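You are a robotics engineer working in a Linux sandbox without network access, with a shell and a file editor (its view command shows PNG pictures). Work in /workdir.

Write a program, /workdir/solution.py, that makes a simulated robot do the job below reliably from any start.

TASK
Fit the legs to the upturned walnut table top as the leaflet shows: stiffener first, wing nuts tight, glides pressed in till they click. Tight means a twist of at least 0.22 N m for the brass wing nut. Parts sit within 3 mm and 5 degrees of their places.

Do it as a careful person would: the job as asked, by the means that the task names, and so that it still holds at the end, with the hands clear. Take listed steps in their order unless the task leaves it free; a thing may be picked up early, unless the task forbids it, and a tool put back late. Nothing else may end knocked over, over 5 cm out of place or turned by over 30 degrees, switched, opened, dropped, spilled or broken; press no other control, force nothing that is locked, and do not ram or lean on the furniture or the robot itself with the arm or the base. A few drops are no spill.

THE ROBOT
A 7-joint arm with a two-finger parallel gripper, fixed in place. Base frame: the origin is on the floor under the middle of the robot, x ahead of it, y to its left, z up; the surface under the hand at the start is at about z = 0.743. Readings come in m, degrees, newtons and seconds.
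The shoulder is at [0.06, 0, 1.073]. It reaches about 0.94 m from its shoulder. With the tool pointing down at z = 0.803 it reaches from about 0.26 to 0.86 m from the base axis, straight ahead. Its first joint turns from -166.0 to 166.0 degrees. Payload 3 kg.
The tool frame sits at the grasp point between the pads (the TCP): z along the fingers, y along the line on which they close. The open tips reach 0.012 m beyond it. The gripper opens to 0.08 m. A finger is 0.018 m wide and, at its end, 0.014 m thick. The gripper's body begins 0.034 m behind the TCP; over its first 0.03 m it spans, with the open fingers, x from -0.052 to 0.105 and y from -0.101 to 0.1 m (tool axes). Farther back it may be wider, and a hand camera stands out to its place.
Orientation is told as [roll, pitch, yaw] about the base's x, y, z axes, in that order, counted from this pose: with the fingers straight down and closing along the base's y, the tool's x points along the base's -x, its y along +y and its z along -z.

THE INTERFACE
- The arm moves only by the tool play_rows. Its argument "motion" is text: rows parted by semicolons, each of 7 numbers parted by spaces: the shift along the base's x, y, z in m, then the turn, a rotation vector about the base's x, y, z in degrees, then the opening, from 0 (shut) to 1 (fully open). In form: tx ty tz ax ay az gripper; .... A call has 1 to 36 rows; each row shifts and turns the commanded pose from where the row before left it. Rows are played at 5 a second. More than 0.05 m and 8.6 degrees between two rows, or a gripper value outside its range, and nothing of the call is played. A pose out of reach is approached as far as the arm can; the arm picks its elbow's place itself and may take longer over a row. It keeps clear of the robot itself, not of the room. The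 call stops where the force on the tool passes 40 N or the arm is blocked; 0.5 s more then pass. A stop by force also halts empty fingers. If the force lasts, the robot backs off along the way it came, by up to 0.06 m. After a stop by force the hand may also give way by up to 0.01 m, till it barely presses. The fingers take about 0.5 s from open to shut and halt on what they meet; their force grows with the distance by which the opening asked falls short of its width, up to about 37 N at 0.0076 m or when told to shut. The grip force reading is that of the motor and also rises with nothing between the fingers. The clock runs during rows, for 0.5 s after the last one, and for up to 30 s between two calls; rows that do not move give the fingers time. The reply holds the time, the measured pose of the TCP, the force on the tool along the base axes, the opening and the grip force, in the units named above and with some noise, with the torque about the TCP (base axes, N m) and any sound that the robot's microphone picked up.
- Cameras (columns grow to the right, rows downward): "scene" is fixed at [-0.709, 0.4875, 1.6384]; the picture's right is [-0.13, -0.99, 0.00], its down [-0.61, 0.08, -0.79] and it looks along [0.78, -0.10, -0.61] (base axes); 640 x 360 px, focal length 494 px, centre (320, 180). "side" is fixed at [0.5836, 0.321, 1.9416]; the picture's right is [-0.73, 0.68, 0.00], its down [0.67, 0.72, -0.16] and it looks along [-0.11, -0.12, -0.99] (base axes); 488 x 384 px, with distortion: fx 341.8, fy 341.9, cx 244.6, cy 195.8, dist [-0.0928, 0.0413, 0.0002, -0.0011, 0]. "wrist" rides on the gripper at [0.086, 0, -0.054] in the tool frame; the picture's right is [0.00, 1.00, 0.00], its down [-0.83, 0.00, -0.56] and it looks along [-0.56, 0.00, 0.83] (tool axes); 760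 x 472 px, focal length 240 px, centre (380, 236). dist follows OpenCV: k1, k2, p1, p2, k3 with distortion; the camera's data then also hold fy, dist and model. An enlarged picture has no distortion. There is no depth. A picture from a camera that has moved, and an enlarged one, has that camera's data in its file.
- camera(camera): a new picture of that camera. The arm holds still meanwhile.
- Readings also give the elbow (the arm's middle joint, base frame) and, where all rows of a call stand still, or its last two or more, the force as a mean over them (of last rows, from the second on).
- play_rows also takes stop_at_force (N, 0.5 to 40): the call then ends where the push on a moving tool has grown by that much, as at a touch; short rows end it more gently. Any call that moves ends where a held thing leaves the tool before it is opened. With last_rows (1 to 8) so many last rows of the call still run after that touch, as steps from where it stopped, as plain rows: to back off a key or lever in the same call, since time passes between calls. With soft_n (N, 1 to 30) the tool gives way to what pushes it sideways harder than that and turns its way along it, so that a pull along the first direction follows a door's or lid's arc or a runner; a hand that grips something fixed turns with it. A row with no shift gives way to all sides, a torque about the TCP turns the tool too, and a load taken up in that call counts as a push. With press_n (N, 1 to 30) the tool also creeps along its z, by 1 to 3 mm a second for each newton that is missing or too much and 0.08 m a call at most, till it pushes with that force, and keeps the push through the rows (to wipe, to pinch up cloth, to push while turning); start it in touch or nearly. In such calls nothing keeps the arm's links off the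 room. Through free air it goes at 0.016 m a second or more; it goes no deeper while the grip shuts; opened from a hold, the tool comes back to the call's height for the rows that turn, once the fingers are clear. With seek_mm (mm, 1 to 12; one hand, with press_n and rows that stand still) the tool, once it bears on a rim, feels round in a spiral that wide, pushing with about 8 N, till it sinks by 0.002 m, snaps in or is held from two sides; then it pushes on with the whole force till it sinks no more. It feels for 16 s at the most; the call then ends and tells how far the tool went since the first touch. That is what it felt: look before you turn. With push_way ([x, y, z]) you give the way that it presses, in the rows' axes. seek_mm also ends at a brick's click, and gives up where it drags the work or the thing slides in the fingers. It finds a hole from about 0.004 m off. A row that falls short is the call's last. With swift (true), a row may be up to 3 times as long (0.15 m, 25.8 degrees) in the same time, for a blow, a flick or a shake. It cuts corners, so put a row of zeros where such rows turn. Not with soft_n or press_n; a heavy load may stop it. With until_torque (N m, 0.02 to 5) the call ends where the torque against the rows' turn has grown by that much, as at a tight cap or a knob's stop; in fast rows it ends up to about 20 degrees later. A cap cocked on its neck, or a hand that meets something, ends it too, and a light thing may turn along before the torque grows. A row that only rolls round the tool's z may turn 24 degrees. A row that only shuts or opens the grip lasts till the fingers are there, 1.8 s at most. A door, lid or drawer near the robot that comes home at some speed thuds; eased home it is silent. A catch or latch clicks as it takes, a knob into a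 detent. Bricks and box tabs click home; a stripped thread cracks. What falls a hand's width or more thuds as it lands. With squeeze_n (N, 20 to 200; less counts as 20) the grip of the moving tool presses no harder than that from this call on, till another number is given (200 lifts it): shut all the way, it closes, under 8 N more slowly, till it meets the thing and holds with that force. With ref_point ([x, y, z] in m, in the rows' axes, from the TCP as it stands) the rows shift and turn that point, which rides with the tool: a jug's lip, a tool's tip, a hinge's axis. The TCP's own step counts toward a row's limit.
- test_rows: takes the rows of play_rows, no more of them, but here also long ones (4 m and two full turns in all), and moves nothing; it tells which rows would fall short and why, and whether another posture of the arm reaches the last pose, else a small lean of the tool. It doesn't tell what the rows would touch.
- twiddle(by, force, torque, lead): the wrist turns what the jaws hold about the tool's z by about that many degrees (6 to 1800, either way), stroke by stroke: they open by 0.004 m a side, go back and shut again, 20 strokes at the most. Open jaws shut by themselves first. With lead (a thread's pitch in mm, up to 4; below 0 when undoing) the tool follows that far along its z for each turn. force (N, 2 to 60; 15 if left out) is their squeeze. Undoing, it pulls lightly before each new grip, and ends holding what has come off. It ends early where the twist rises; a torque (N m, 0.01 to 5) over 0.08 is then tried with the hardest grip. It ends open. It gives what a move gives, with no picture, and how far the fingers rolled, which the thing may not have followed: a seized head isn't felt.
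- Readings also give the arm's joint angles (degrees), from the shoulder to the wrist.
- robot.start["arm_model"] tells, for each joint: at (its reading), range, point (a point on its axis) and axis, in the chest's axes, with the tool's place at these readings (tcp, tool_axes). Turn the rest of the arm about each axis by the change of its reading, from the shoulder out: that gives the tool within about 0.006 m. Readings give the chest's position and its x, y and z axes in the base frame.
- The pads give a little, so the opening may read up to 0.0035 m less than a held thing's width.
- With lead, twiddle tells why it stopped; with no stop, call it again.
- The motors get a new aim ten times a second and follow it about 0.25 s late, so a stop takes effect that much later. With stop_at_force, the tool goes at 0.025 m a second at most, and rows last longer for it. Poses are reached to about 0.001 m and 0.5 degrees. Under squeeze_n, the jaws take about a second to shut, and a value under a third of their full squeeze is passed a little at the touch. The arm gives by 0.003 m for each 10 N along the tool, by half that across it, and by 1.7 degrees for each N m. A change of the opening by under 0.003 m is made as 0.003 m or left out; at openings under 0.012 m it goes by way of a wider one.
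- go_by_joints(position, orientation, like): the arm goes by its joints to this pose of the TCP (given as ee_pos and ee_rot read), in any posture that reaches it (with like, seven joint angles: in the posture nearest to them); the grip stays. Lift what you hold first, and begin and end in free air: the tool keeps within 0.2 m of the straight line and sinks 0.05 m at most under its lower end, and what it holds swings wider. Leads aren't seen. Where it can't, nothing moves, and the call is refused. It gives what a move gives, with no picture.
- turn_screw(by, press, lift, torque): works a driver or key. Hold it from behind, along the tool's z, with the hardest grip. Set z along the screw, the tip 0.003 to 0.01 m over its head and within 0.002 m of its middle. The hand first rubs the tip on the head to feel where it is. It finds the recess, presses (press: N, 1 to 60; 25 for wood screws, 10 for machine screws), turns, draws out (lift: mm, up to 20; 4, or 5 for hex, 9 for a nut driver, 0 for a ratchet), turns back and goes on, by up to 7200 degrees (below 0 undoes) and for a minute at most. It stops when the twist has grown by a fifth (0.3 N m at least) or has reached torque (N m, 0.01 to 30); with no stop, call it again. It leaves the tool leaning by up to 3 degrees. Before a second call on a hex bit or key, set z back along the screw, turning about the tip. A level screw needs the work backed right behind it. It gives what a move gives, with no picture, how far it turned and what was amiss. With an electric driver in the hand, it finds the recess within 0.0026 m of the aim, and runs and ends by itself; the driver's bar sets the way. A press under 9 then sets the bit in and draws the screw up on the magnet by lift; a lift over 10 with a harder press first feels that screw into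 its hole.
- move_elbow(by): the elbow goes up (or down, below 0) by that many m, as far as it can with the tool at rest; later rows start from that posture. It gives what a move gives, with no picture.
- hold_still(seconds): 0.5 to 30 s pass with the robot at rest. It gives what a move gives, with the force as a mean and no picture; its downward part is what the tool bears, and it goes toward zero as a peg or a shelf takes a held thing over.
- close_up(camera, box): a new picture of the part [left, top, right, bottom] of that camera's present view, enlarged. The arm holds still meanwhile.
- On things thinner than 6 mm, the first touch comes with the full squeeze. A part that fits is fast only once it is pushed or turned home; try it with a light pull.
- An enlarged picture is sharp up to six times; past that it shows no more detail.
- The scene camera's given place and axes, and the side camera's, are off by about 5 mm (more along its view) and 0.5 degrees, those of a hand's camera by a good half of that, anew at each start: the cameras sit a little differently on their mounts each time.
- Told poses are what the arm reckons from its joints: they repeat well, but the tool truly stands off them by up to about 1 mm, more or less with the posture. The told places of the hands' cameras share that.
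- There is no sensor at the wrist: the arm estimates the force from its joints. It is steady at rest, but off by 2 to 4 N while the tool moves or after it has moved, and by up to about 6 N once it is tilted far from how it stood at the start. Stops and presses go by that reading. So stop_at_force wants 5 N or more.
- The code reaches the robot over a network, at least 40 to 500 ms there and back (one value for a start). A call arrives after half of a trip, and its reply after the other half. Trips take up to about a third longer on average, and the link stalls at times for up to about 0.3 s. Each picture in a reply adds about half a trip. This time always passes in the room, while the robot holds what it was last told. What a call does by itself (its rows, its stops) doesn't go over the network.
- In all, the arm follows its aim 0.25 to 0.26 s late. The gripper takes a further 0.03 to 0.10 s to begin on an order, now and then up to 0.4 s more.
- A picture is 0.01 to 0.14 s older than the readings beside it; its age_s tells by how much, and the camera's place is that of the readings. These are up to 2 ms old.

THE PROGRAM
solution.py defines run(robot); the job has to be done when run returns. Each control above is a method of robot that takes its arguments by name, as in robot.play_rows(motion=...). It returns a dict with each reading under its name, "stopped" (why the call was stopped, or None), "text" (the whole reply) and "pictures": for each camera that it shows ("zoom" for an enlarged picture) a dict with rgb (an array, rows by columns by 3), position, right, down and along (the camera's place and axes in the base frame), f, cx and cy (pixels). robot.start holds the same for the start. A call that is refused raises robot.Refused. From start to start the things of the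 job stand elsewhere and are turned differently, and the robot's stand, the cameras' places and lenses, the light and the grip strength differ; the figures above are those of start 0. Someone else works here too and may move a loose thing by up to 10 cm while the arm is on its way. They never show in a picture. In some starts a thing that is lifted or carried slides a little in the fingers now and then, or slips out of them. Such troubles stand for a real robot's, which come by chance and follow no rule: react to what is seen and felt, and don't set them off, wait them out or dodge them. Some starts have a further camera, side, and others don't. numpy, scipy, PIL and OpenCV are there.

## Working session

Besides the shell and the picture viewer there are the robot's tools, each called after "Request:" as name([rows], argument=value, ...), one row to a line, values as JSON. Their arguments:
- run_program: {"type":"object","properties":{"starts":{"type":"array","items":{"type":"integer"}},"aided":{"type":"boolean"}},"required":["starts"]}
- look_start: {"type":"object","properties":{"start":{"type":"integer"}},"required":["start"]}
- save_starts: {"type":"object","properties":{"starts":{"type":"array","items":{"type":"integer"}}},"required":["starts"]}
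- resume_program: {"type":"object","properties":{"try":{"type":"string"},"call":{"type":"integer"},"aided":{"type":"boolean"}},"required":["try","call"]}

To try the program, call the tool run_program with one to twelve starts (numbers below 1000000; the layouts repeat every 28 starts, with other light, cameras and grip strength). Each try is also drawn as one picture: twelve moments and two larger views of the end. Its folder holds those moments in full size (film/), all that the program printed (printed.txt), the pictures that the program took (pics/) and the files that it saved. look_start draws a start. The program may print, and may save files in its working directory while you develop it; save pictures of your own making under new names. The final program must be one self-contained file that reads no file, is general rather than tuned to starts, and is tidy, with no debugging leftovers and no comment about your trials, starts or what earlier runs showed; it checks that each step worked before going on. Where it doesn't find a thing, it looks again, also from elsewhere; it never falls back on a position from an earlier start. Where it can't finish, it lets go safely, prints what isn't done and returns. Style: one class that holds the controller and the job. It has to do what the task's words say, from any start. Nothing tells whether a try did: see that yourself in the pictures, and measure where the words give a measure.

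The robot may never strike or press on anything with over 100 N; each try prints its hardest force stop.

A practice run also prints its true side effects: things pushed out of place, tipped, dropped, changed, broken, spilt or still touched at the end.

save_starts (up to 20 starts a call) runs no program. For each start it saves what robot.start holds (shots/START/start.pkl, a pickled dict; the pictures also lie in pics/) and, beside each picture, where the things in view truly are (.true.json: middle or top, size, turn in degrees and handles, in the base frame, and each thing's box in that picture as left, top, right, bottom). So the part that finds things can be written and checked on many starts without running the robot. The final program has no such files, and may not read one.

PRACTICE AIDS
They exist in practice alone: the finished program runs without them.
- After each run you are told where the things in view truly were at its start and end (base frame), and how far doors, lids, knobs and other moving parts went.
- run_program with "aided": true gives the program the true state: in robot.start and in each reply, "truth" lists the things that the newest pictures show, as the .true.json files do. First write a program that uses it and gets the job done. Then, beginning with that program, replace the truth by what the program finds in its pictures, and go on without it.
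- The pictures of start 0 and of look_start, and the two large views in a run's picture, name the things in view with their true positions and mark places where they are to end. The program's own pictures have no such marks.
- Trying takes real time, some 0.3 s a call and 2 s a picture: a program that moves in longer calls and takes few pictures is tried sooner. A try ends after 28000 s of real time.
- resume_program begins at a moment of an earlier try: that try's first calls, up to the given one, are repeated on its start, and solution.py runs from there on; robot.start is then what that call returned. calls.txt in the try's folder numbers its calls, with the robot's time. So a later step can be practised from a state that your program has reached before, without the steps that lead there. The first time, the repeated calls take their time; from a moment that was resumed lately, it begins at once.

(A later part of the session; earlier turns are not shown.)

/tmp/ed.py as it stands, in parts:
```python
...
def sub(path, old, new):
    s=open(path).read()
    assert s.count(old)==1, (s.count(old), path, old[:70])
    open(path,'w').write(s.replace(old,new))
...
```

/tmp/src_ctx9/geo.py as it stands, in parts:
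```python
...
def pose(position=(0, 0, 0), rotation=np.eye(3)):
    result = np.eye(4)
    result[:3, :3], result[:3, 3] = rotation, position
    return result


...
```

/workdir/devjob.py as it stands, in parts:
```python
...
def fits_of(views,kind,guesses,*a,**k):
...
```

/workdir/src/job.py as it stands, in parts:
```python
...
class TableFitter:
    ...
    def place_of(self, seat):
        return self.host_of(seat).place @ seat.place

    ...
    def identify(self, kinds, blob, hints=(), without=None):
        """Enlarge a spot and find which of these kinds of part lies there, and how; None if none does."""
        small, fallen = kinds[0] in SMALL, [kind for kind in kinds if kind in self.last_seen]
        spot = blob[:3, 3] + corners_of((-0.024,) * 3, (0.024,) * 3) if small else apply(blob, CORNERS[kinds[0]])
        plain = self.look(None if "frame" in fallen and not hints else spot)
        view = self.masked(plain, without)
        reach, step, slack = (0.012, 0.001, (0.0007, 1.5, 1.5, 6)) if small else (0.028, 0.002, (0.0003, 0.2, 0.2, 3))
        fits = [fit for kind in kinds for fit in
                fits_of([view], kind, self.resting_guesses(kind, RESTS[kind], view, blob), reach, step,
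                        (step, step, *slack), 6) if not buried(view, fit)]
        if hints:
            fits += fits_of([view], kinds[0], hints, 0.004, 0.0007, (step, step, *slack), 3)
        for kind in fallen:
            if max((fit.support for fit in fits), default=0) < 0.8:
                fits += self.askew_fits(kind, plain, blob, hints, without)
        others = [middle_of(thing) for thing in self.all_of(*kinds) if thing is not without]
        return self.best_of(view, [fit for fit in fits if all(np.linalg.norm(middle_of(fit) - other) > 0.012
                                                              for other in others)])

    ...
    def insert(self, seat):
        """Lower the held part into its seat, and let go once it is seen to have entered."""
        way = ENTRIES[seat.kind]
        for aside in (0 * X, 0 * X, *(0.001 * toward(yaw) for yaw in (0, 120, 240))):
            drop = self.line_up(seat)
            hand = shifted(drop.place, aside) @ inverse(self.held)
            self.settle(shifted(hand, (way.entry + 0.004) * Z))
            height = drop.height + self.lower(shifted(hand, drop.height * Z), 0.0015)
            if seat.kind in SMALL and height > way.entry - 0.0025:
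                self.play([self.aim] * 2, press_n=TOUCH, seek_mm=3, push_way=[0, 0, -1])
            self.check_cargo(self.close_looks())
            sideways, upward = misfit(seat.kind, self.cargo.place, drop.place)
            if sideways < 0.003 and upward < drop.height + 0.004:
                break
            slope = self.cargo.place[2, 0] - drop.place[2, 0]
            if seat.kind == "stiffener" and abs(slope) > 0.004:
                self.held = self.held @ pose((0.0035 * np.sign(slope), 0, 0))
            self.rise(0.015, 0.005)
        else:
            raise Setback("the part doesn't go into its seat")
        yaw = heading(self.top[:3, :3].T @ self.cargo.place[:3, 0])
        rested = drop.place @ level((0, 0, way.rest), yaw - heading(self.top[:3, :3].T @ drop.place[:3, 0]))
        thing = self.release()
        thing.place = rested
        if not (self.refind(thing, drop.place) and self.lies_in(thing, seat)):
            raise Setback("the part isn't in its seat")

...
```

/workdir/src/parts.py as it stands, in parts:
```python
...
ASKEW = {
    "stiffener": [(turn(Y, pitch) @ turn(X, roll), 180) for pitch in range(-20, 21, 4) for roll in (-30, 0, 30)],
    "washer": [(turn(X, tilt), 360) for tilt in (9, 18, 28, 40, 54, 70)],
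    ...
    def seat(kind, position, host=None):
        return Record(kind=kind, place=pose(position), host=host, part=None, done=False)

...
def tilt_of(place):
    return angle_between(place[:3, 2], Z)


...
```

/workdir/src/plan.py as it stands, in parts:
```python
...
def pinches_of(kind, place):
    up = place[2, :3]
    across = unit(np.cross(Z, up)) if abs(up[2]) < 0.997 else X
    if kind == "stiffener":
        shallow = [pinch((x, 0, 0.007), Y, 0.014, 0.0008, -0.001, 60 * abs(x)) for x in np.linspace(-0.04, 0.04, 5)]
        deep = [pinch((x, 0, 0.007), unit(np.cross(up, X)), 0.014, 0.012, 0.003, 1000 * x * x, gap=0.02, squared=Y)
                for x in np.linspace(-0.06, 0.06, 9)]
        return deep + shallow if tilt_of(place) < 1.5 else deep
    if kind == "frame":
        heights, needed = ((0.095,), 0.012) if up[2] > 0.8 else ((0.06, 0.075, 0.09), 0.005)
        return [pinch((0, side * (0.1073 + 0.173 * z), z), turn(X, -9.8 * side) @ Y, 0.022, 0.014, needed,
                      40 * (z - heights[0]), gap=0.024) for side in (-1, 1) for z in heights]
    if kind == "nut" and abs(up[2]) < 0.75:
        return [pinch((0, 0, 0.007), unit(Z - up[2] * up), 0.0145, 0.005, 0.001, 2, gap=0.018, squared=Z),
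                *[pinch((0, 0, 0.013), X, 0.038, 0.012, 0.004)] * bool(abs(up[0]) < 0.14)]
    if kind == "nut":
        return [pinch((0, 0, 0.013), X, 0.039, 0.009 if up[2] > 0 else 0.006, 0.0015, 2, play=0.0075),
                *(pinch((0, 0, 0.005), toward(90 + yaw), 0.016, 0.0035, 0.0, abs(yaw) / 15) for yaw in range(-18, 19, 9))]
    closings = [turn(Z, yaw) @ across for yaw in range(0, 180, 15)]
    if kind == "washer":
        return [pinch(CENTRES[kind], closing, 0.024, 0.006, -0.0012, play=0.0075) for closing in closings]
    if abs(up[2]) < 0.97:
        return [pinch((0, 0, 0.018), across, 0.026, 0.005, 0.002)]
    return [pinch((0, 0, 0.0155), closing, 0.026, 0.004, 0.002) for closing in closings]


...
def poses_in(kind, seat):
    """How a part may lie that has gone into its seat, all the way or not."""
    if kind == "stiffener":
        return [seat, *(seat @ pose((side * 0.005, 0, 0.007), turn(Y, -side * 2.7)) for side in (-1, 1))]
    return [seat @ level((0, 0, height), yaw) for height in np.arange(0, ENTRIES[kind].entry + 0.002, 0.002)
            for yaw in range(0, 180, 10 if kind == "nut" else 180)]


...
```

```bash
cd /workdir; cat src/geo.py src/vis.py
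```

```text
# ---------------------------------------------------------------- poses

X, Y, Z = np.eye(3)
FINGERS_DOWN = np.diag([-1.0, 1.0, -1.0])


def unit(vector):
    return vector / (np.linalg.norm(vector, axis=-1, keepdims=True) + 1e-12)


def wrap(degrees, period=360.0):
    return (degrees + period / 2) % period - period / 2


def turn(axis, degrees):
    return Rotation.from_rotvec(np.asarray(axis) * degrees, degrees=True).as_matrix()


def turn_vector(rotation):
    return Rotation.from_matrix(rotation).as_rotvec(degrees=True)


def pose(position=(0, 0, 0), rotation=np.eye(3)):
    result = np.eye(4)
    result[:3, :3], result[:3, 3] = rotation, position
    return result


def level(position, yaw):
    return pose(position, turn(Z, yaw))


def inverse(place):
    return pose(-place[:3, :3].T @ place[:3, 3], place[:3, :3].T)


def apply(place, points):
    return np.asarray(points) @ place[:3, :3].T + place[:3, 3]


def shifted(place, shift):
    return pose(place[:3, 3] + shift, place[:3, :3])


def nudged(place, change):
    """The pose moved by change[:3] and turned by change[3:] (degrees) about its own origin."""
    return pose(place[:3, 3] + change[:3], turn(change[3:], 1.0) @ place[:3, :3])


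def change_between(start, end):
    return np.r_[end[:3, 3] - start[:3, 3], turn_vector(end[:3, :3] @ start[:3, :3].T)]


def heading(vector):
    return np.degrees(np.arctan2(vector[1], vector[0]))


def toward(degrees):
    return np.array([np.cos(np.radians(degrees)), np.sin(np.radians(degrees)), 0.0])


def angle_between(first, second):
    return np.degrees(np.arccos(np.clip(unit(first) @ unit(second), -1, 1)))


def aligning(source, target):
    """The least rotation that takes one direction into another."""
    return turn(unit(np.cross(source, target)), angle_between(source, target))


# ---------------------------------------------------------------- shapes
# A shape has edge samples (point, tangent, normals of the two faces that meet there),
# round walls (x, y, radius, low, high) whose outline depends on the eye, and convex
# solids (corners, planes and whether parts may lie on them) that hide what is behind them.

def shape(edges=(), walls=(), solids=()):
    return Record(edges=np.array(edges, float).reshape(-1, 4, 3), walls=list(walls), solids=list(solids))


def joined(*shapes):
    return shape(np.concatenate([part.edges for part in shapes]),
                 [wall for part in shapes for wall in part.walls],
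                 [solid for part in shapes for solid in part.solids])


def solid_of(corners, bears=False):
    return Record(corners=corners, planes=np.unique(ConvexHull(corners).equations.round(7), axis=0), bears=bears)


def box(low, high, bears=False):
    return solid_of(corners_of(low, high), bears)


def placed(place, solids):
    return [Record(corners=apply(place, solid.corners), planes=solid.planes @ inverse(place), bears=solid.bears)
            for solid in solids]


def skin_of(hulls, spacing):
    """Points all over the surfaces of convex bodies, each given by its corners."""
    points = []
    for corners in hulls:
        for first, second, third in corners[ConvexHull(corners).simplices]:
            longest = np.linalg.norm([second - first, third - second, first - third], axis=1).max()
            shares = np.linspace(0, 1, int(longest / spacing) + 2)
            out, across = (values.reshape(-1, 1) for values in np.meshgrid(shares, shares))
            points.append(first + out * (second - first + across * (third - second)))
    points = np.vstack([*hulls, *points])
    return points[np.unique((points / spacing).round(), axis=0, return_index=True)[1]]


def corners_of(low, high):
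    return np.array(list(product(*zip(low, high))), float)


def line(start, end, first_face, second_face, count):
    start, end = np.array(start, float), np.array(end, float)
    return shape([[start + (end - start) * share, unit(end - start), first_face, second_face]
                  for share in np.linspace(0, 1, count + 2)[1:-1]])


def ring(radius, height, first_face, second_face, at=(0, 0), count=32):
    """A circle round z; each face is given by its normal as (outward, upward)."""
    rays = [toward(angle) for angle in np.arange(count) * 360 / count]
    return shape([[ray * radius + (*at, height), np.cross(Z, ray), ray * first_face[0] + Z * first_face[1],
                   ray * second_face[0] + Z * second_face[1]] for ray in rays])


def hole(radius, height, at=(0, 0), facing=1, count=20):
    return ring(radius, height, (0, facing), (0, facing), at, count)


def drum(radius, low, high, at=(0, 0), bevel=0.0, count=32):
    """An upright cylinder with bevelled rims."""
    steps = [(radius - bevel, low, (0, -1), (1, -1)), (radius, low + bevel, (1, -1), (1, 0)),
             (radius, high - bevel, (1, 0), (1, 1)), (radius - bevel, high, (1, 1), (0, 1))]
    if not bevel:
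        steps = [(radius, low, (0, -1), (1, 0)), (radius, high, (1, 0), (0, 1))]
    rims = joined(*[ring(*step, at, count) for step in steps])
    return shape(rims.edges, [(*at, radius, low + bevel, high - bevel)], [solid_of(rims.edges[:, 0])])


def prism(outline, low, high, counts, rotation=np.eye(3)):
    """A convex outline (anticlockwise) drawn out along z; counts: samples on each side, then on each upright."""
    corners = np.column_stack([outline, np.zeros(len(outline))])
    sides = list(zip(corners, np.roll(corners, -1, axis=0)))
    faces = [unit(np.cross(end - start, Z)) for start, end in sides]
    lines = []
    for index, (start, end) in enumerate(sides):
        lines += [line(start + low * Z, end + low * Z, faces[index], -Z, counts[index]),
                  line(start + high * Z, end + high * Z, faces[index], Z, counts[index]),
                  line(start + low * Z, start + high * Z, faces[index], faces[index - 1], counts[-1])]
    solid = solid_of(np.vstack([corners + low * Z, corners + high * Z]) @ rotation.T)
    return shape(joined(*lines).edges @ rotation.T, solids=[solid])


def block(low, high, counts):
    outline = [(low[0], low[1]), (high[0], low[1]), (high[0], high[1]), (low[0], high[1])]
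    return prism(outline, low[2], high[2], [*counts[:2], *counts])


def slot(half_x, half_y, height, counts):
    corners = [(-half_x, -half_y, height), (half_x, -half_y, height), (half_x, half_y, height),
               (-half_x, half_y, height)]
    return joined(*[line(corners[i], corners[(i + 1) % 4], Z, Z, counts[i % 2]) for i in range(4)])


def samples_of(model, eye):
    """The edge samples together with the outlines of the round walls, as seen from the eye."""
    found = [model.edges]
    for x, y, radius, low, high in model.walls:
        offset = eye[:2] - (x, y)
        spread = np.degrees(np.arccos(min(1.0, radius / (np.linalg.norm(offset) + 1e-9))))
        for side in (-1, 1):
            outline = np.tile([toward(heading(offset) + side * spread) * radius + (x, y, 0), Z,
                               toward(heading(offset)), toward(heading(offset))], (5, 1, 1))
            outline[:, 0, 2] = np.linspace(low, high, 7)[1:-1]
            found.append(outline)
    return np.concatenate(found)


def hidden(points, eye, solids, skin=0.0002):
    """Which points have one of the solids between them and the eye."""
    rays = eye - points
    result = np.zeros(len(points), bool)
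    for solid in solids:
        outside = points @ solid.planes[:, :3].T + solid.planes[:, 3] + skin
        rate = rays @ solid.planes[:, :3].T
        crossing = -outside / np.where(np.abs(rate) < 1e-12, 1e-12, rate)
        enter = np.where(rate <= -1e-12, crossing, 0).max(axis=1)
        leave = np.where(rate > -1e-12, crossing, 1).min(axis=1)
        result |= np.minimum(leave, 1) > np.maximum(enter, 0)
    return result


# ---------------------------------------------------------------- fitting shapes to pictures
# A view has an image, a lens (f, cx, cy), the camera's pose and the solids of the hand.

def view_of(picture):
    axes = Rotation.from_matrix(np.transpose([picture[name] for name in ("right", "down", "along")]))
    return Record(rgb=picture["rgb"], image=cv2.GaussianBlur(picture["rgb"].astype(np.float32), (0, 0), 0.8),
                  f=picture["f"], centre=np.array([picture["cx"], picture["cy"]]) - 0.5,
                  camera=pose(picture["position"], axes.as_matrix()), blinds=[])


def pixels_of(view, in_camera):
    depth = np.maximum(in_camera[..., 2:], 1e-3)
    return in_camera[..., :2] / depth * view.f + view.centre


def drawn(model, in_camera, view):
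    """Where a shape's edge samples fall in the picture, and the unit normals of the edges there."""
    samples = samples_of(model, inverse(in_camera)[:3, 3])
    spots = pixels_of(view, apply(in_camera, samples[:, 0]))
    along = unit(pixels_of(view, apply(in_camera, samples[:, 0] + 1e-4 * samples[:, 1])) - spots)
    return spots, along[:, ::-1] * (1, -1)


def in_sight(model, in_camera, view):
    eye = inverse(in_camera)[:3, 3]
    samples = samples_of(model, eye)
    rays = unit(eye - samples[:, 0])
    points = apply(in_camera, samples[:, 0])
    spots = pixels_of(view, points)
    seen = (np.einsum("nfk,nk->nf", samples[:, 2:], rays).max(axis=1) > 0.03) & (points[:, 2] > 0.02)
    seen &= np.all((spots > 4) & (spots < np.array(view.image.shape[1::-1]) - 5), axis=1)
    seen[seen] = ~hidden(samples[seen, 0], eye, model.solids)
    seen[seen] = ~hidden(points[seen], np.zeros(3), view.blinds)
    return seen


def colours_at(image, spots):
    grid = spots.astype(np.float32)
    return cv2.remap(image, grid[..., 0], grid[..., 1], cv2.INTER_LINEAR, borderMode=cv2.BORDER_REPLICATE)


def edges_near(view, spots, normals, reach):
    """For each sample, the signed distance in pixels to the likeliest edge, and that edge's clearness."""
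    steps = np.arange(-reach - 2, reach + 2.1, 0.5)
    across = spots[:, None] + steps[:, None] * normals[:, None]
    along = (normals[:, ::-1] * (1, -1))[:, None]
    profile = np.mean([colours_at(view.image, across + offset * along) for offset in (-2, 0, 2)], axis=0)
    slope = np.linalg.norm(profile[:, 4:] - profile[:, :-4], axis=2)
    clear = slope / (profile[:, 2:-2].mean(axis=2) + 40)
    steps = steps[2:-2]
    peak = np.zeros(slope.shape, bool)
    peak[:, 1:-1] = (slope[:, 1:-1] >= slope[:, :-2]) & (slope[:, 1:-1] > slope[:, 2:])
    merit = peak * clear / (clear + 0.12) * np.exp(-0.7 * (steps / reach) ** 2)
    rows, best = np.arange(len(spots)), np.clip(merit.argmax(axis=1), 1, len(steps) - 2)
    before, middle, after = (slope[rows, best + offset] for offset in (-1, 0, 1))
    fine = np.clip(0.25 * (before - after) / np.minimum(before - 2 * middle + after, -1e-6), -0.25, 0.25)
    return steps[best] + fine, np.clip((clear[rows, best] - 0.03) / 0.09, 0, 1) * peak[rows, best]


def fit_edges(views, staged, slack, reaches=(8, 5, 3, 2, 2)):
    """Find the changes (about as large as slack) with which staged(changes, view), a shape and its pose
    in the camera, lies on the pictures' edges. Also tells what share of the samples found an edge."""
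    slack = np.array(slack, float)
    free = np.flatnonzero(slack)
    changes, support = np.zeros(len(slack)), 0.0
    for reach in reaches:
        slopes, gaps, trust = [], [], []
        for view in views:
            model, place = staged(changes, view)
            seen = in_sight(model, place, view)
            if not seen.any():
                continue
            spots, normals = (values[seen] for values in drawn(model, place, view))
            gap, clear = edges_near(view, spots, normals, reach)
            tried = [drawn(*staged(changes + 0.01 * slack * (np.arange(len(slack)) == index), view), view)[0]
                     for index in free]
            slopes.append(100 * np.einsum("pnk,nk->np", np.array(tried)[:, seen] - spots, normals))
            gaps.append(gap)
            trust.append(clear)
        if not gaps:
            return changes, 0.0
        slopes, gaps, trust = map(np.concatenate, (slopes, gaps, trust))
        step = np.zeros(len(free))
        for width in np.geomspace(reach, max(0.6, reach / 5), 6):
            weight = trust / (1 + ((gaps - slopes @ step) / width) ** 2) ** 2 / (4 * width ** 2)
            step = np.linalg.solve(slopes.T * weight @ slopes + np.eye(len(free)),
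                                   slopes.T * weight @ gaps - changes[free] / slack[free])
        changes[free] += step * slack[free]
        support = float(np.mean(trust * (np.abs(gaps - slopes @ step) < 1.5)))
    return changes, support
```

```bash
cd /workdir; cat devjob.py | head -150; cat lg.sh sb.sh; ls runs 2>/dev/null | tail -20; ls
```

```text
import pickle,time,os,json,traceback
np.set_printoptions(precision=2,suppress=True,linewidth=200)
LOG=open('log.txt','w')
def log(*a): print(*a,file=LOG,flush=True)
MM=np.array([1e3,1e3,1e3,1,1,1])
class Counted:
    def __init__(s,robot): s.r=robot; s.n=0; s.start=robot.start; s.Refused=robot.Refused; s.seen=set()
    def __getattr__(s,k):
        def f(**a):
            s.n+=1
            try: r=getattr(s.r,k)(**a)
            except s.Refused as e: log(s.n,'REFUSED',k,e); raise
            if k=='test_rows':
                key=''.join(c for c in r['text'] if not c.isdigit())[:60]
                if key not in s.seen or 'short' in key: s.seen.add(key); log(s.n,'test',r['text'][:400])
            return r
        return f
def show(v,items,tag):
    im=np.ascontiguousarray((255*(v.rgb/255.)**0.7).astype(np.uint8))
    for kind,place in items:
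        place=inverse(v.camera)@place; model=SHAPES[kind]
        s,n=drawn(model,place,v); m=in_sight(model,place,v)
        for p,q in zip(s[m],n[m]):
            t=q[::-1]*(1,-1)*2; cv2.line(im,tuple(((p-t)*16).astype(int)),tuple(((p+t)*16).astype(int)),(0,255,0),1,cv2.LINE_AA,4)
    cv2.putText(im,'%d %s'%(ME.robot.n,tag),(5,20),0,0.7,(255,255,0),2)
    os.makedirs('dbg',exist_ok=True); cv2.imwrite('dbg/%04d_%s.jpg'%(ME.robot.n,tag),im[...,::-1])
_fits_of=fits_of
def fits_of(views,kind,guesses,*a,**k):
    F=_fits_of(views,kind,guesses,*a,**k)
    if ME.ctx=='line_up' and F and len(guesses)==1:
        log(ME.robot.n,'  host',kind,(change_between(guesses[0],F[0].place)*MM),'sup %.2f'%F[0].support)
        for i,v in enumerate(views): show(v,[(kind,F[0].place)],'host%d'%i)
    if ME.ctx=='read_nut' and F:
        b=max(F,key=lambda f:f.support); ME.nutfit=b
        if b.support<0.6: show(views[0],[(kind,b.place)],'readnut')
    return F
_misfit=misfit
def misfit(kind,place,seat):
    r=_misfit(kind,place,seat)
    if ME.ctx in('insert','press'): log(ME.robot.n,'  misfit %.1f up %.1f'%(r[0]*1e3,r[1]*1e3))
    return r
def traced(name,quiet=False):
    def f(self,*a,**k):
        old=self.ctx; self.ctx=name
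        if not quiet: log(self.robot.n,'>>',name,*[x.kind for x in a if hasattr(x,'kind')],'t=%.0f'%(time.time()-self.t0))
        try: return getattr(TableFitter,name)(self,*a,**k)
        except Setback as e:
            if not hasattr(e,'told'): e.told=1; log(self.robot.n,'SETBACK in',name,e)
            raise
        finally: self.ctx=old
    return f
class Dev(TableFitter):
    verbose=False; ctx=''; limit=99; setbacks=0
    def __init__(self,robot):
        global ME; ME=self; self.t0=time.time()
        super().__init__(Counted(robot))
    def rel(self,place):
        p=inverse(self.top)@place if self.things else place
        return '%s yaw %.0f tilt %.1f'%((p[:3,3]*1e3).round(1),heading(p[:3,0]),tilt_of(p))
    def say(self,tag=''):
        r=self.reading
        log(self.robot.n,tag,'pos',np.array(r['ee_pos'])*1e3,'F',np.array(r.get('mean force',r['force'])),'Tz',r['torque'][2],'w',r['gripper_width'],(r['stopped'] or '')[:90],r.get('heard') or '')
    def play(self,way,**k):
        try: s=super().play(way,**k)
        except Setback: self.say('LOST'); raise
        with open('joints.pkl','ab') as f: pickle.dump((self.robot.n,self.hand,self.reading['joint angles'],self.reading['elbow'],s),f)
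        if s or self.verbose or self.reading.get('heard'): self.say('STOP' if s else '')
        return s
    def lower(self,target,*a):
        r=super().lower(target,*a)
        if abs(r)>0.001: log(self.robot.n,'  lower off',change_between(target,self.hand)*MM,'F',np.array(self.reading['force']))
        return r
    def best_of(self,view,fits):
        b=super().best_of(view,fits)
        if fits:
            def ov(f): return colour_match(view,f.kind,f.place,self.walnut) if self.walnut is not None else Record(shown=0,overlap=0)
            C=sorted(fits,key=lambda f:(-f.merit,-f.support)); f=C[0]; c=ov(f)
            o=[g for g in C if g.kind!=f.kind or abs(tilt_of(g.place)-tilt_of(f.place))>15 or np.linalg.norm(g.place[:3,3]-f.place[:3,3])>0.003][:1]
            where=self.rel(f.place) if self.ctx!='check_cargo' else 'slip %s'%(change_between(self.held,inverse(self.hand)@f.place)*MM)
            log(self.robot.n,'  ',self.ctx,f.kind,'OK' if b else 'NO',where,'sup %.2f shown %.2f ovl %.2f'%(f.support,c.shown,c.overlap),*['| 2nd %s %.2f %.2f tilt %.0f'%(g.kind,g.support,ov(g).overlap,tilt_of(g.place)) for g in o])
            show(view,[(f.kind,f.place)],self.ctx+'_'+f.kind+('_ok' if b else '_no'))
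        else: log(self.robot.n,'  ',self.ctx,'no fits'); show(view,[],self.ctx+'_none')
        return b
    def wrist_view(self,p):
        v=super().wrist_view(p)
        with open('views.pkl','ab') as f: pickle.dump(dict(n=self.robot.n,hand=v.hand,camera=v.camera,width=self.width,things=self.things,held=self.held),f)
        return v
    def grip(self,o):
        super().grip(o)
        if o==0 and self.ctx=='take': self.say('  shut')
    def forget(self,thing): log(self.robot.n,'forget',thing.kind,self.rel(thing.place)); super().forget(thing)
    def calibrate(self):
        s=super().calibrate(); log('calib',change_between(np.eye(4),inverse(MOUNT)@self.mount)*MM,bool(s),self.top[:3,3]*1e3); return s
    def take(self,thing,goal,g):
        log(self.robot.n,'MOVE',thing.kind,self.rel(thing.place),'seat' if goal else 'STAGE','lean %.0f cost %.1f w %.3f'%(angle_between(g.hand[:3,2],-Z),g.cost,g.pinch.width),g.pinch.point)
        return traced('take')(self,thing,goal,g)
    def push(self,thing,way):
        log(self.robot.n,'PUSH',thing.kind,self.rel(thing.place),'open',way.opening,'by',self.top[:3,:3].T@(way.end-way.start)[:3,3]*1e3)
        return traced('push')(self,thing,way)
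    def advance(self,seat):
        self.save('c%04d'%self.robot.n)
        try: super().advance(seat)
        except Setback as e:
            if not hasattr(e,'told'): log(self.robot.n,'SETBACK',e)
            raise
    def stroke(self,nut):
        self.tw=[]; w=heading(nut.place[:3,0]); l,y=best_stroke(lanes_at(self.chart(nut),nut.place[:3,3]),w)
        r=super().stroke(nut); log(self.robot.n,'  stroke lean',l.lean,'lag %.0f room %.0f'%((w-y+15)%180-15,y-l.last),'T',np.array(self.tw),'w',self.ww); return r
    def shift_top(self,place):
        log(self.robot.n,'TOP shifted',change_between(self.top,place)*MM); super().shift_top(place)
    def unwind(self):
        j=self.reading['joint angles']; super().unwind()
        if j is not self.reading['joint angles']: log(self.robot.n,'unwind',np.array(j),np.array(self.reading['joint angles']))
    tw=[]; ww=0
    def twist(self):
        t=super().twist(); self.tw=self.tw+[t]; self.ww=self.width; return t
    def recover(self):
        self.setbacks+=1
        if self.setbacks>self.limit: raise SystemError('too many setbacks')
        traced('recover')(self)
    def save(self,name):
        os.makedirs('st',exist_ok=True)
        pickle.dump({k:v for k,v in self.__dict__.items() if k not in('robot','reading','t0','limit','setbacks','get_bearings','nutfit','rng','prev')}|{'n':self.robot.n},open('st/'+name+'.pkl','wb'))
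    def load(self,path):
        self.__dict__.update(pickle.load(open(path,'rb'))); self.robot.n=self.n; self.ctx=''
        self.__dict__.setdefault('last_seen',{})
        for t in self.things: t.__dict__.setdefault('origins',[])
        if self.plane is None: self.plane=self.top @ pose((0, 0.08, 0.01 - TOP_HEIGHT))
for _n in ('insert','set_down','tighten','press','survey'): setattr(Dev,_n,traced(_n))
for _n in ('check_cargo','line_up','refind','scan','find_holder','find_leaflet','check_top','inspect'): setattr(Dev,_n,traced(_n,True))
def dev_run(robot,load=None,limit=8):
    c=Dev(robot); c.limit=limit
    if load: c.load(load); c.get_bearings=lambda: None
    try: c.work()
    except Exception: s=traceback.format_exc(); log(s); print(s[-200:])
    print('calls',c.robot.n,'setbacks',c.setbacks,'%.0fs'%(time.time()-c.t0)); log('END')
#!/bin/bash
# lg.sh run [from] [to] : condensed log
awk -v a=${2:-0} -v b=${3:-99999} '($1+0>=a && $1+0<=b)' /workdir/runs/$1/log.txt | grep -v "^  \|^Trace\|^$\| scan \|>> take\|   host \|test every" | sed 's/ | 2nd.*//; s/shown/sh/; s/  */ /g; s/stopped in row \([0-9]*\): the \([a-z]*\).*asked.*pos[a-z ]*/row \1 \2/; s/check_cargo/cc/; s/refind/rf/' | cut -c1-${W:-130}
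#!/bin/bash
# sb.sh run [before] [after] : setbacks with context
grep -v "^$\|test every" /workdir/runs/$1/log.txt | grep -v "injected" | sed 's/ | 2nd.*//; s/shown/sh/; s/  */ /g; s/stopped in row \([0-9]*\): the \([a-z]*\).*asked.*/row \1 \2/; s/check_cargo/cc/; s/refind/rf/' | grep -B${2:-2} -A${3:-0} "SETBACK\|INJECT\|PUSH\|STAGE\|fallen\|Error" | cut -c1-${W:-135}
055_start0
055_start12
055_start2
055_start5
055_start7
055_start9
056_start11
056_start13
056_start3
056_start5
056_start7
056_start8
057_start1
057_start10
057_start13
057_start14
057_start16
057_start3
057_start4
057_start6
dev.py
devjob.py
final.sh
layouts.pkl
lg.sh
log.txt
mk.sh
mont.py
pics
runs
sb.sh
shots
solution.py
src
start0
```

```bash
cd /workdir; cat /tmp/injs.py /tmp/full.py /tmp/res.py /tmp/ed.py
```

```text
class Inj(Dev):
    due=False; prev=None; rng=None; count=0
    def line_up(self,seat):
        if self.rng is None: self.rng=np.random.default_rng(int(abs(self.robot.start['ee_pos'][0]*1e5))+SEED)
        self.due=False
        if self.prev is not self.cargo:
            self.prev=self.cargo; self.due=self.count<1
        return Dev.line_up(self,seat)
    def play(self,way,**k):
        if self.due and self.cargo and len(way)>8:
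            self.due=False; self.count+=1; n=int(self.rng.uniform(0.2,0.7)*len(way))
            Dev.play(self,way[:n])
            log(self.robot.n,'INJECT',self.cargo.kind,self.rel(self.cargo.place))
            self.forget(self.cargo); self.cargo=None; self.grip(OPEN)
            raise Setback('injected')
        return Dev.play(self,way,**k)
    def advance(self,seat):
        if seat.kind not in('stiffener','frame'): raise SystemError('frames are on')
        Dev.advance(self,seat)
SEED=1
def run(robot):
    c=Inj(robot); c.limit=7
    try: c.work()
    except Exception: s=traceback.format_exc(); log(s); print(s[-30:])
    print('calls',c.robot.n,'setbacks',c.setbacks,'%.0fs'%(time.time()-c.t0)); log('END')
def run(robot):
    dev_run(robot,limit=12)
def run(robot):
    dev_run(robot,load='/workdir/runs/026_start3/st/c0295.pkl',limit=4)
J='/workdir/src/job.py'; P='/workdir/src/plan.py'; F='/workdir/src/find.py'; D='/workdir/devjob.py'; R='/workdir/src/parts.py'; V='/workdir/src/vis.py'; G='/workdir/src/geo.py'
def sub(path, old, new):
    s=open(path).read()
    assert s.count(old)==1, (s.count(old), path, old[:70])
    open(path,'w').write(s.replace(old,new))
def between(path, a, b, new):
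    s=open(path).read(); i=s.index(a); j=s.index(b,i); open(path,'w').write(s[:i]+new+s[j:])
```

```bash
cd /workdir; W=170 ./lg.sh 057_start6 | sed -n 1,75p; grep -h "misfit" runs/054_start*/log.txt | head -0; for r in runs/054_start* runs/057_start*; do echo $r $(awk '/>> insert/{n++} n==1' $r/log.txt | grep -m2 "misfit\|lower off" | cut -c1-70 | tr '\n' ' '); done
```

```text
4 top OK [438.6 408.8 770.9] yaw 135 tilt 0.0 sup 0.92 sh 0.00 ovl 0.00
7 STOP pos [395.9 366. 783.3] F [-0.4 -0.5 1. ] Tz 0.08 w 0.0202 stopped in row 34: the force on the tool changed by as much as was asked; the commanded po 
7 lower off [-0.1 -0.5 13.5 0. 0. 0. ] F [-0.4 -0.5 1. ]
calib [-0.26 -0.29 1.49 -0.06 0.11 0.03] True [438.48 409.97 770.4 ]
27 find_leaflet leaflet OK [-20.1 246.3 -30.5] yaw 9 tilt 0.0 sup 0.98 sh 0.54 ovl 0.79
27 >> survey t=34
46 find_holder holder OK [-382.7 4.2 -31.2] yaw -0 tilt 0.1 sup 0.86 sh 0.78 ovl 0.76
56 MOVE stiffener [ 83.3 -188.7 -31.1] yaw 0 tilt 0.0 seat lean 0 cost 2.0 w 0.014 [0. 0. 0.01]
62 rf stiffener OK [ 83.2 -188.4 -30.9] yaw -0 tilt 0.1 sup 0.84 sh 1.00 ovl 0.73
69 shut pos [364. 218.2 758.4] F [-1.18 0.2 -0.12] Tz 0.05 w 0.0138 
70 >> insert stiffener t=121
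72 INJECT stiffener [ 37.2 -83.2 40.3] yaw -0 tilt 0.1
72 forget stiffener [ 37.2 -83.2 40.3] yaw -0 tilt 0.1
73 SETBACK in line_up injected
73 >> recover t=123
80 unwind [ 146.9 -37.2 -107.8 138.3 -55.5 44.2 -53.4] [ 50. 1.9 -2.6 115.9 -0.3 62.1 0.1]
83 check_top top OK [ 0.3 -0. 0. ] yaw -0 tilt 0.0 sup 0.98 sh 1.00 ovl 0.81
83 >> survey t=137
83 MOVE stiffener [ 37.1 -83.4 0.2] yaw 0 tilt 0.1 seat lean 0 cost 1.0 w 0.014 [0. 0. 0.01]
89 rf stiffener OK [ 37.2 -83.2 0.3] yaw 0 tilt 0.1 sup 0.87 sh 1.00 ovl 0.69
96 shut pos [406. 324.9 790. ] F [-0.44 -0.16 0.53] Tz 0.01 w 0.0138 
97 >> insert stiffener t=153
101 cc stiffener OK slip [-0. -0.17 0. 0. -0. 0.07] sup 0.91 sh 0.36 ovl 0.83
103 STOP pos [438.7 410.6 788.8] F [-1.2 -0.6 -4.8] Tz 0.14 w 0.0138 row 7 force
103 lower off [ 0.41 0.45 4.7 0.26 0.22 -0.03] F [-1.2 -0.6 -4.8]
105 cc stiffener OK slip [ 0. -0.02 -0. -0. 0. 0.08] sup 0.90 sh 0.31 ovl 0.95
105 misfit 0.9 up 14.0
110 cc stiffener OK slip [-0. 0.01 -0. 0. -0. -0.01] sup 0.85 sh 0.38 ovl 0.84
114 cc stiffener OK slip [-0. 0.01 0. -0. -0. -0.26] sup 0.99 sh 0.30 ovl 0.92
114 misfit 0.9 up 10.1
120 rf stiffener OK [ 4. 0.7 -7.1] yaw 0 tilt 2.7 sup 0.84 sh 1.00 ovl 0.72
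120 misfit 4.2 up 13.9
120 SETBACK in insert the part isn't in its seat
120 >> recover t=182
126 check_top top OK [-0.1 0.4 0. ] yaw -0 tilt 0.0 sup 0.98 sh 0.64 ovl 0.86
126 >> survey t=189
126 forget stiffener [ 4. 0.7 -7.1] yaw 0 tilt 2.7
126 SETBACK the hand can't get at the stiffener
126 >> recover t=190
133 check_top top OK [0.1 0.5 0. ] yaw -0 tilt 0.0 sup 0.96 sh 0.64 ovl 0.86
133 >> survey t=213
133 MOVE stiffener [2.6 2.3 1.6] yaw 1 tilt 28.1 STAGE lean 0 cost 4.2 w 0.014 [0. 0. 0.01]
139 rf stiffener OK [ 3. -2.9 0.2] yaw 1 tilt 0.0 sup 0.73 sh 1.00 ovl 0.66
146 shut pos [438.6 406.2 790.4] F [-1.24 1.09 2.54] Tz 0.05 w 0.0 
147 SETBACK in take the fingers haven't got hold of the part
147 >> recover t=248
153 check_top top OK [0.2 0.3 0. ] yaw -0 tilt 0.0 sup 0.95 sh 0.62 ovl 0.86
153 >> survey t=255
153 MOVE stiffener [ 3. -2.9 0.2] yaw 1 tilt 0.0 seat lean 0 cost 2.2 w 0.014 [-0.02 0. 0.01]
159 rf stiffener OK [ 2.9 -3.7 0.2] yaw 1 tilt 0.1 sup 0.69 sh 1.00 ovl 0.67
166 shut pos [424.4 419.7 790.1] F [-0.73 0.4 0.4 ] Tz 0.14 w 0.0 
167 SETBACK in take the fingers haven't got hold of the part
167 >> recover t=280
173 check_top top OK [-0. -0.2 -0. ] yaw -0 tilt 0.0 sup 0.97 sh 0.62 ovl 0.86
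173 >> survey t=288
173 MOVE stiffener [ 2.9 -3.7 0.2] yaw 1 tilt 0.1 seat lean 0 cost 2.2 w 0.014 [0.02 0. 0.01]
179 rf stiffener OK [ 2.3 -3.7 0.2] yaw 1 tilt 0.1 sup 0.73 sh 1.00 ovl 0.66
187 shut pos [452. 391.8 791.3] F [1.38 1. 4.23] Tz 0.02 w 0.0 
188 SETBACK in take the fingers haven't got hold of the part
188 >> recover t=307
194 check_top top OK [0.2 0.5 0. ] yaw -0 tilt 0.0 sup 0.95 sh 0.62 ovl 0.86
194 >> survey t=314
197 unwind [ 11.4 -11.8 35.1 134.3 8.3 56. -3.5] [ 28.9 2.4 18.6 115.4 -0.9 62.6 0.8]
197 MOVE stiffener [ 2.3 -3.7 0.2] yaw 1 tilt 0.1 seat lean 20 cost 3.2 w 0.014 [0. 0. 0.01]
203 rf stiffener OK [ 3.1 -3.9 0.2] yaw 1 tilt 0.1 sup 0.73 sh 1.00 ovl 0.66
210 shut pos [436.8 406.2 792.1] F [0.3 0.41 5.32] Tz 0.1 w 0.0 
211 SETBACK in take the fingers haven't got hold of the part
211 >> recover t=334
217 check_top top OK [-0.1 0.2 0. ] yaw -0 tilt 0.0 sup 0.95 sh 0.62 ovl 0.86
217 >> survey t=340
217 MOVE stiffener [ 3.1 -3.9 0.2] yaw 1 tilt 0.1 seat lean 20 cost 3.2 w 0.014 [0. 0. 0.01]
223 rf stiffener OK [ 2.5 -3.3 0.2] yaw 1 tilt 0.1 sup 0.71 sh 1.00 ovl 0.64
230 shut pos [438.4 404.7 792.4] F [-1.25 0.76 4.73] Tz 0.07 w 0.0 
231 SETBACK in take the fingers haven't got hold of the part
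SystemError: too many setbacks
runs/054_start14 81 misfit 0.3 up 9.1 87 misfit 0.4 up -0.1
runs/054_start15 75 misfit 0.4 up 10.7 81 misfit 1.3 up 0.1
runs/054_start16 76 misfit 0.4 up 8.4 82 misfit 0.7 up 0.1
runs/054_start17 73 misfit 0.8 up 8.3 79 misfit 0.7 up 0.3
runs/054_start18
runs/054_start19 80 misfit 0.3 up 9.0 86 misfit 0.2 up -0.0
runs/054_start20 79 misfit 0.8 up 8.5 85 misfit 0.8 up 0.3
runs/054_start21 77 misfit 0.4 up 9.1 83 misfit 0.8 up 0.3
runs/057_start1
runs/057_start10
runs/057_start13
runs/057_start14
runs/057_start16
runs/057_start3
runs/057_start4 81 lower off [ 0.05 -0.09 -1.09 -0.25 0.24 -0.24] F [-0.8 1.1 1.2 93 lower off [ 0.02 0.49 1.11 -0.12 0.02 0.1 ] F [ 0.5 -0.6 -3.2
runs/057_start6
```

```bash
cd /workdir; rm -rf /tmp/src_ctx10; cp -r src /tmp/src_ctx10; cat > /tmp/e1.py <<'EOF'
exec(open('/tmp/ed.py').read())
sub(J,'''            if sideways < 0.003 and upward < drop.height + 0.004:
                break
            slope = self.cargo.place[2, 0] - drop.place[2, 0]
            if seat.kind == "stiffener" and abs(slope) > 0.004:
                self.held = self.held @ pose((0.0035 * np.sign(slope), 0, 0))
''','''            if sideways < 0.003 and upward < min(drop.height + 0.004, way.entry - 0.0008):
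                break
''')
sub(J,'''        if hints:
            fits += fits_of([view], kinds[0], hints''','''        if "stiffener" in kinds:
            hints = [*hints, *poses_in("stiffener", self.place_of(self.seats[0]))]
        if hints:
            fits += fits_of([view], kinds[0], hints''')
sub(P,'''        return deep + shallow if tilt_of(place) < 1.5 else deep''','''        return deep + shallow if abs(up[0]) < 0.06 and abs(up[1]) < 0.04 else deep''')
sub(R,'range(-20, 21, 4) for roll','range(-28, 29, 4) for roll')
EOF
python /tmp/e1.py; cat /tmp/t6.py; cat dev.py | head -80; grep -h "LOST" -B3 runs/05[0-4]*/log.txt | grep -v "^--" | cut -c1-110 | grep "insert\|set_down\|LOST" | head -40
```

```text
exec(open('/workdir/dev.py').read())
for run,n in (('056_start3',82),('056_start13',97),('056_start13',114),('056_start13',151),('056_start13',172),('056_start13',251),('056_start13',315)):
    c,v=offline(run,n); c.look=lambda p=None:v; c.shunned=[]; c.last_seen={'stiffener':0}
    t=c.all_of('stiffener')[0]; t0=time.time()
    ok=c.refind(t); p=inverse(c.top)@t.place
    f=fit_pose([c.masked(v,t)],'stiffener',t.place,(1e-4,)*3+(0.01,)*3,(2,))
    print(run,n,ok,(p[:3,3]*1e3).round(1),'pitch %.1f roll %.1f sup %.2f'%(np.degrees(np.arcsin(p[2,0])),np.degrees(np.arcsin(p[2,1])),f.support),'%.0fs'%(time.time()-t0),end=' ')
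    if not ok: print(); continue
    G=grips_on(t,c.chart(),c.chart(t)); print(len(G),end=' ')
    for goal in (c.seats[0],None):
        g=c.grip_for(t,goal); print(g and 'x %.3f lean %.0f cost %.1f'%(g.pinch.point[0],angle_between(g.hand[:3,2],-Z),g.cost),end=' | ')
    print()
import pickle,time,os,glob,json
for _f in ('head','geo','parts','vis','plan','find'):
    if os.path.exists(f'/workdir/src/{_f}.py'): exec(open(f'/workdir/src/{_f}.py').read())
np.set_printoptions(precision=3,suppress=True,linewidth=160)
def mkview(p):
    return Record(image=cv2.GaussianBlur(p['rgb'].astype(np.float32),(0,0),0.8),rgb=p['rgb'],f=p['f'],centre=np.array([p['cx'],p['cy']])-0.5,
      middle=np.array(p['rgb'].shape[1::-1])/2-0.5,free=np.ones(p['rgb'].shape[:2],np.float32),camera=pose(p['position'],Rotation.from_matrix(np.array([p['right'],p['down'],p['along']]).T).as_matrix()),told=pose(p['position'],Rotation.from_matrix(np.array([p['right'],p['down'],p['along']]).T).as_matrix()),blinds=[])
def overlay(view,model,place,im=None,col=(0,255,0)):
    if im is None: im=np.ascontiguousarray((255*(view.rgb/255.)**0.7).astype(np.uint8))
    s,n=drawn(model,place,view); v=in_sight(model,place,view)
    for p,q in zip(s[v],n[v]):
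        t=q[::-1]*(1,-1)*2
        cv2.line(im,tuple(((p-t)*16).astype(int)),tuple(((p+t)*16).astype(int)),col,1,cv2.LINE_AA,4)
    return im
def sheet(ims,cols,w=None,out='/tmp/a.png'):
    if w: ims=[cv2.resize(i,(w,int(i.shape[0]*w/i.shape[1])),interpolation=cv2.INTER_AREA) for i in ims]
    ims=list(ims)
    while len(ims)%cols: ims.append(ims[0]*0)
    cv2.imwrite(out,np.vstack([np.hstack(ims[k:k+cols]) for k in range(0,len(ims),cols)])[...,::-1])
def load_data(s):
    d=pickle.load(open(sorted(glob.glob(f'/workdir/runs/*_start{s}/data.pkl'))[-1],'rb'))
    for v in d['views']+[d['first']]: v.image=cv2.GaussianBlur(v.rgb.astype(np.float32),(0,0),0.8)
    return d
def run_pics(run):
    """call number -> png path"""
    calls=[l.split() for l in open(f'/workdir/runs/{run}/calls.txt')]
    ns=[int(c[0]) for c in calls if c[-1] in('camera','close_up')]
    files=sorted((f for f in glob.glob(f'/workdir/runs/{run}/pics/*.png') if not os.path.basename(f).startswith('000')),key=lambda f:int(os.path.basename(f).split('_')[0]))
    return dict(zip(ns[-len(files):],files))
def told_view(path):
    p=json.load(open(path[:-4]+'.json')); p['rgb']=cv2.imread(path)[...,::-1].copy(); return view_of(p)
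def state(run,n):
    f=[f for f in sorted(glob.glob(f'/workdir/runs/{run}/st/*.pkl')) if int(f[-8:-4])<=n][-1]; return Record(**pickle.load(open(f,'rb')))
def run_view(run,n):
    with open(f'/workdir/runs/{run}/views.pkl','rb') as f:
        while True:
            d=pickle.load(f)
            if d['n']==n: break
    v=told_view(run_pics(run)[n]); v.hand=d['hand']; v.camera=d['camera']; v.blinds=placed(inverse(inverse(d['hand'])@d['camera']),hand_solids(d['width'])); v.things=d['things']; v.held=d['held']; return v
def load_job():
    exec(open('/workdir/src/job.py').read(),globals())
def offline(run,n):
    """a TableFitter in the state of picture n"""
    load_job(); c=TableFitter.__new__(TableFitter); c.__dict__.update(vars(state(run,n)))
    v=run_view(run,n); c.things=v.things; c.held=v.held
    r=Rotation.from_matrix(v.hand[:3,:3]@FINGERS_DOWN.T).as_euler('xyz',degrees=True)
    c.reading=dict(ee_pos=v.hand[:3,3],ee_rot=r,gripper_width=0.02); return c,v
381 >> insert nut t=624
383 LOST pos [552.  157.2 873.2] F [ 1.5  0.9 -1.1] Tz 0.23 w 0.0 stopped in row 8: the held thing left the to
472 LOST pos [ 576.8 -390.1  775. ] F [-0.6  1.6 -1.2] Tz -0.02 w 0.0 stopped in row 5: the held thing left th
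361 >> insert nut t=529
363 LOST pos [490.4 351.1 871.1] F [-0.3 -0.7 -1. ] Tz -0.07 w 0.0 stopped in row 19: the held thing left the 
66 >> insert stiffener t=123
68 LOST pos [446.7 202.1 897. ] F [-1.1 -0.7  1.6] Tz 0.01 w 0.0 stopped in row 11: the held thing left the to
93 >> set_down t=322
95 LOST pos [447.5 249.2 940.9] F [ 0.1 -2.1  2.3] Tz 0.11 w 0.0 stopped in row 5: the held thing left the too
210 >> insert stiffener t=975
212 LOST pos [280.4 318.8 832.9] F [-1.3 -1.4 -0.2] Tz 0.03 w 0.0 stopped in row 4: the held thing left the to
282 LOST pos [396.2 459.9 809.3] F [-1.7 -0.9  0.4] Tz 0.11 w 0.0 stopped in row 5: the held thing left the to
1160 >> set_down t=3677
1162 LOST pos [510.  377.4 910.5] F [-1.5 -1.   0. ] Tz 0.15 w 0.0 stopped in row 11: the held thing left the 
283 >> set_down t=669
285 LOST pos [456.8 210.3 941.1] F [ 0.   0.6 -0.6] Tz 0.07 w 0.0 stopped in row 1: the held thing left the to
63 >> insert stiffener t=117
65 LOST pos [718.3  88.7 857. ] F [ 0.4 -1.4 -1.1] Tz 0.14 w 0.0 stopped in row 3: the held thing left the too
170 >> insert frame t=347
172 LOST pos [681.2 201.  897.8] F [0.1 0.  0.6] Tz 0.13 w 0.0 stopped in row 4: the held thing left the tool;
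304 >> insert washer t=617
306 LOST pos [466.9 329.1 847.2] F [ 1.4 -0.9 -0.3] Tz 0.04 w 0.0 stopped in row 16: the held thing left the t
462 >> insert nut t=1108
464 LOST pos [614.5  96.  810.8] F [-0.2  0.1  0.5] Tz -0.08 w 0.0 stopped in row 11: the held thing left the 
```

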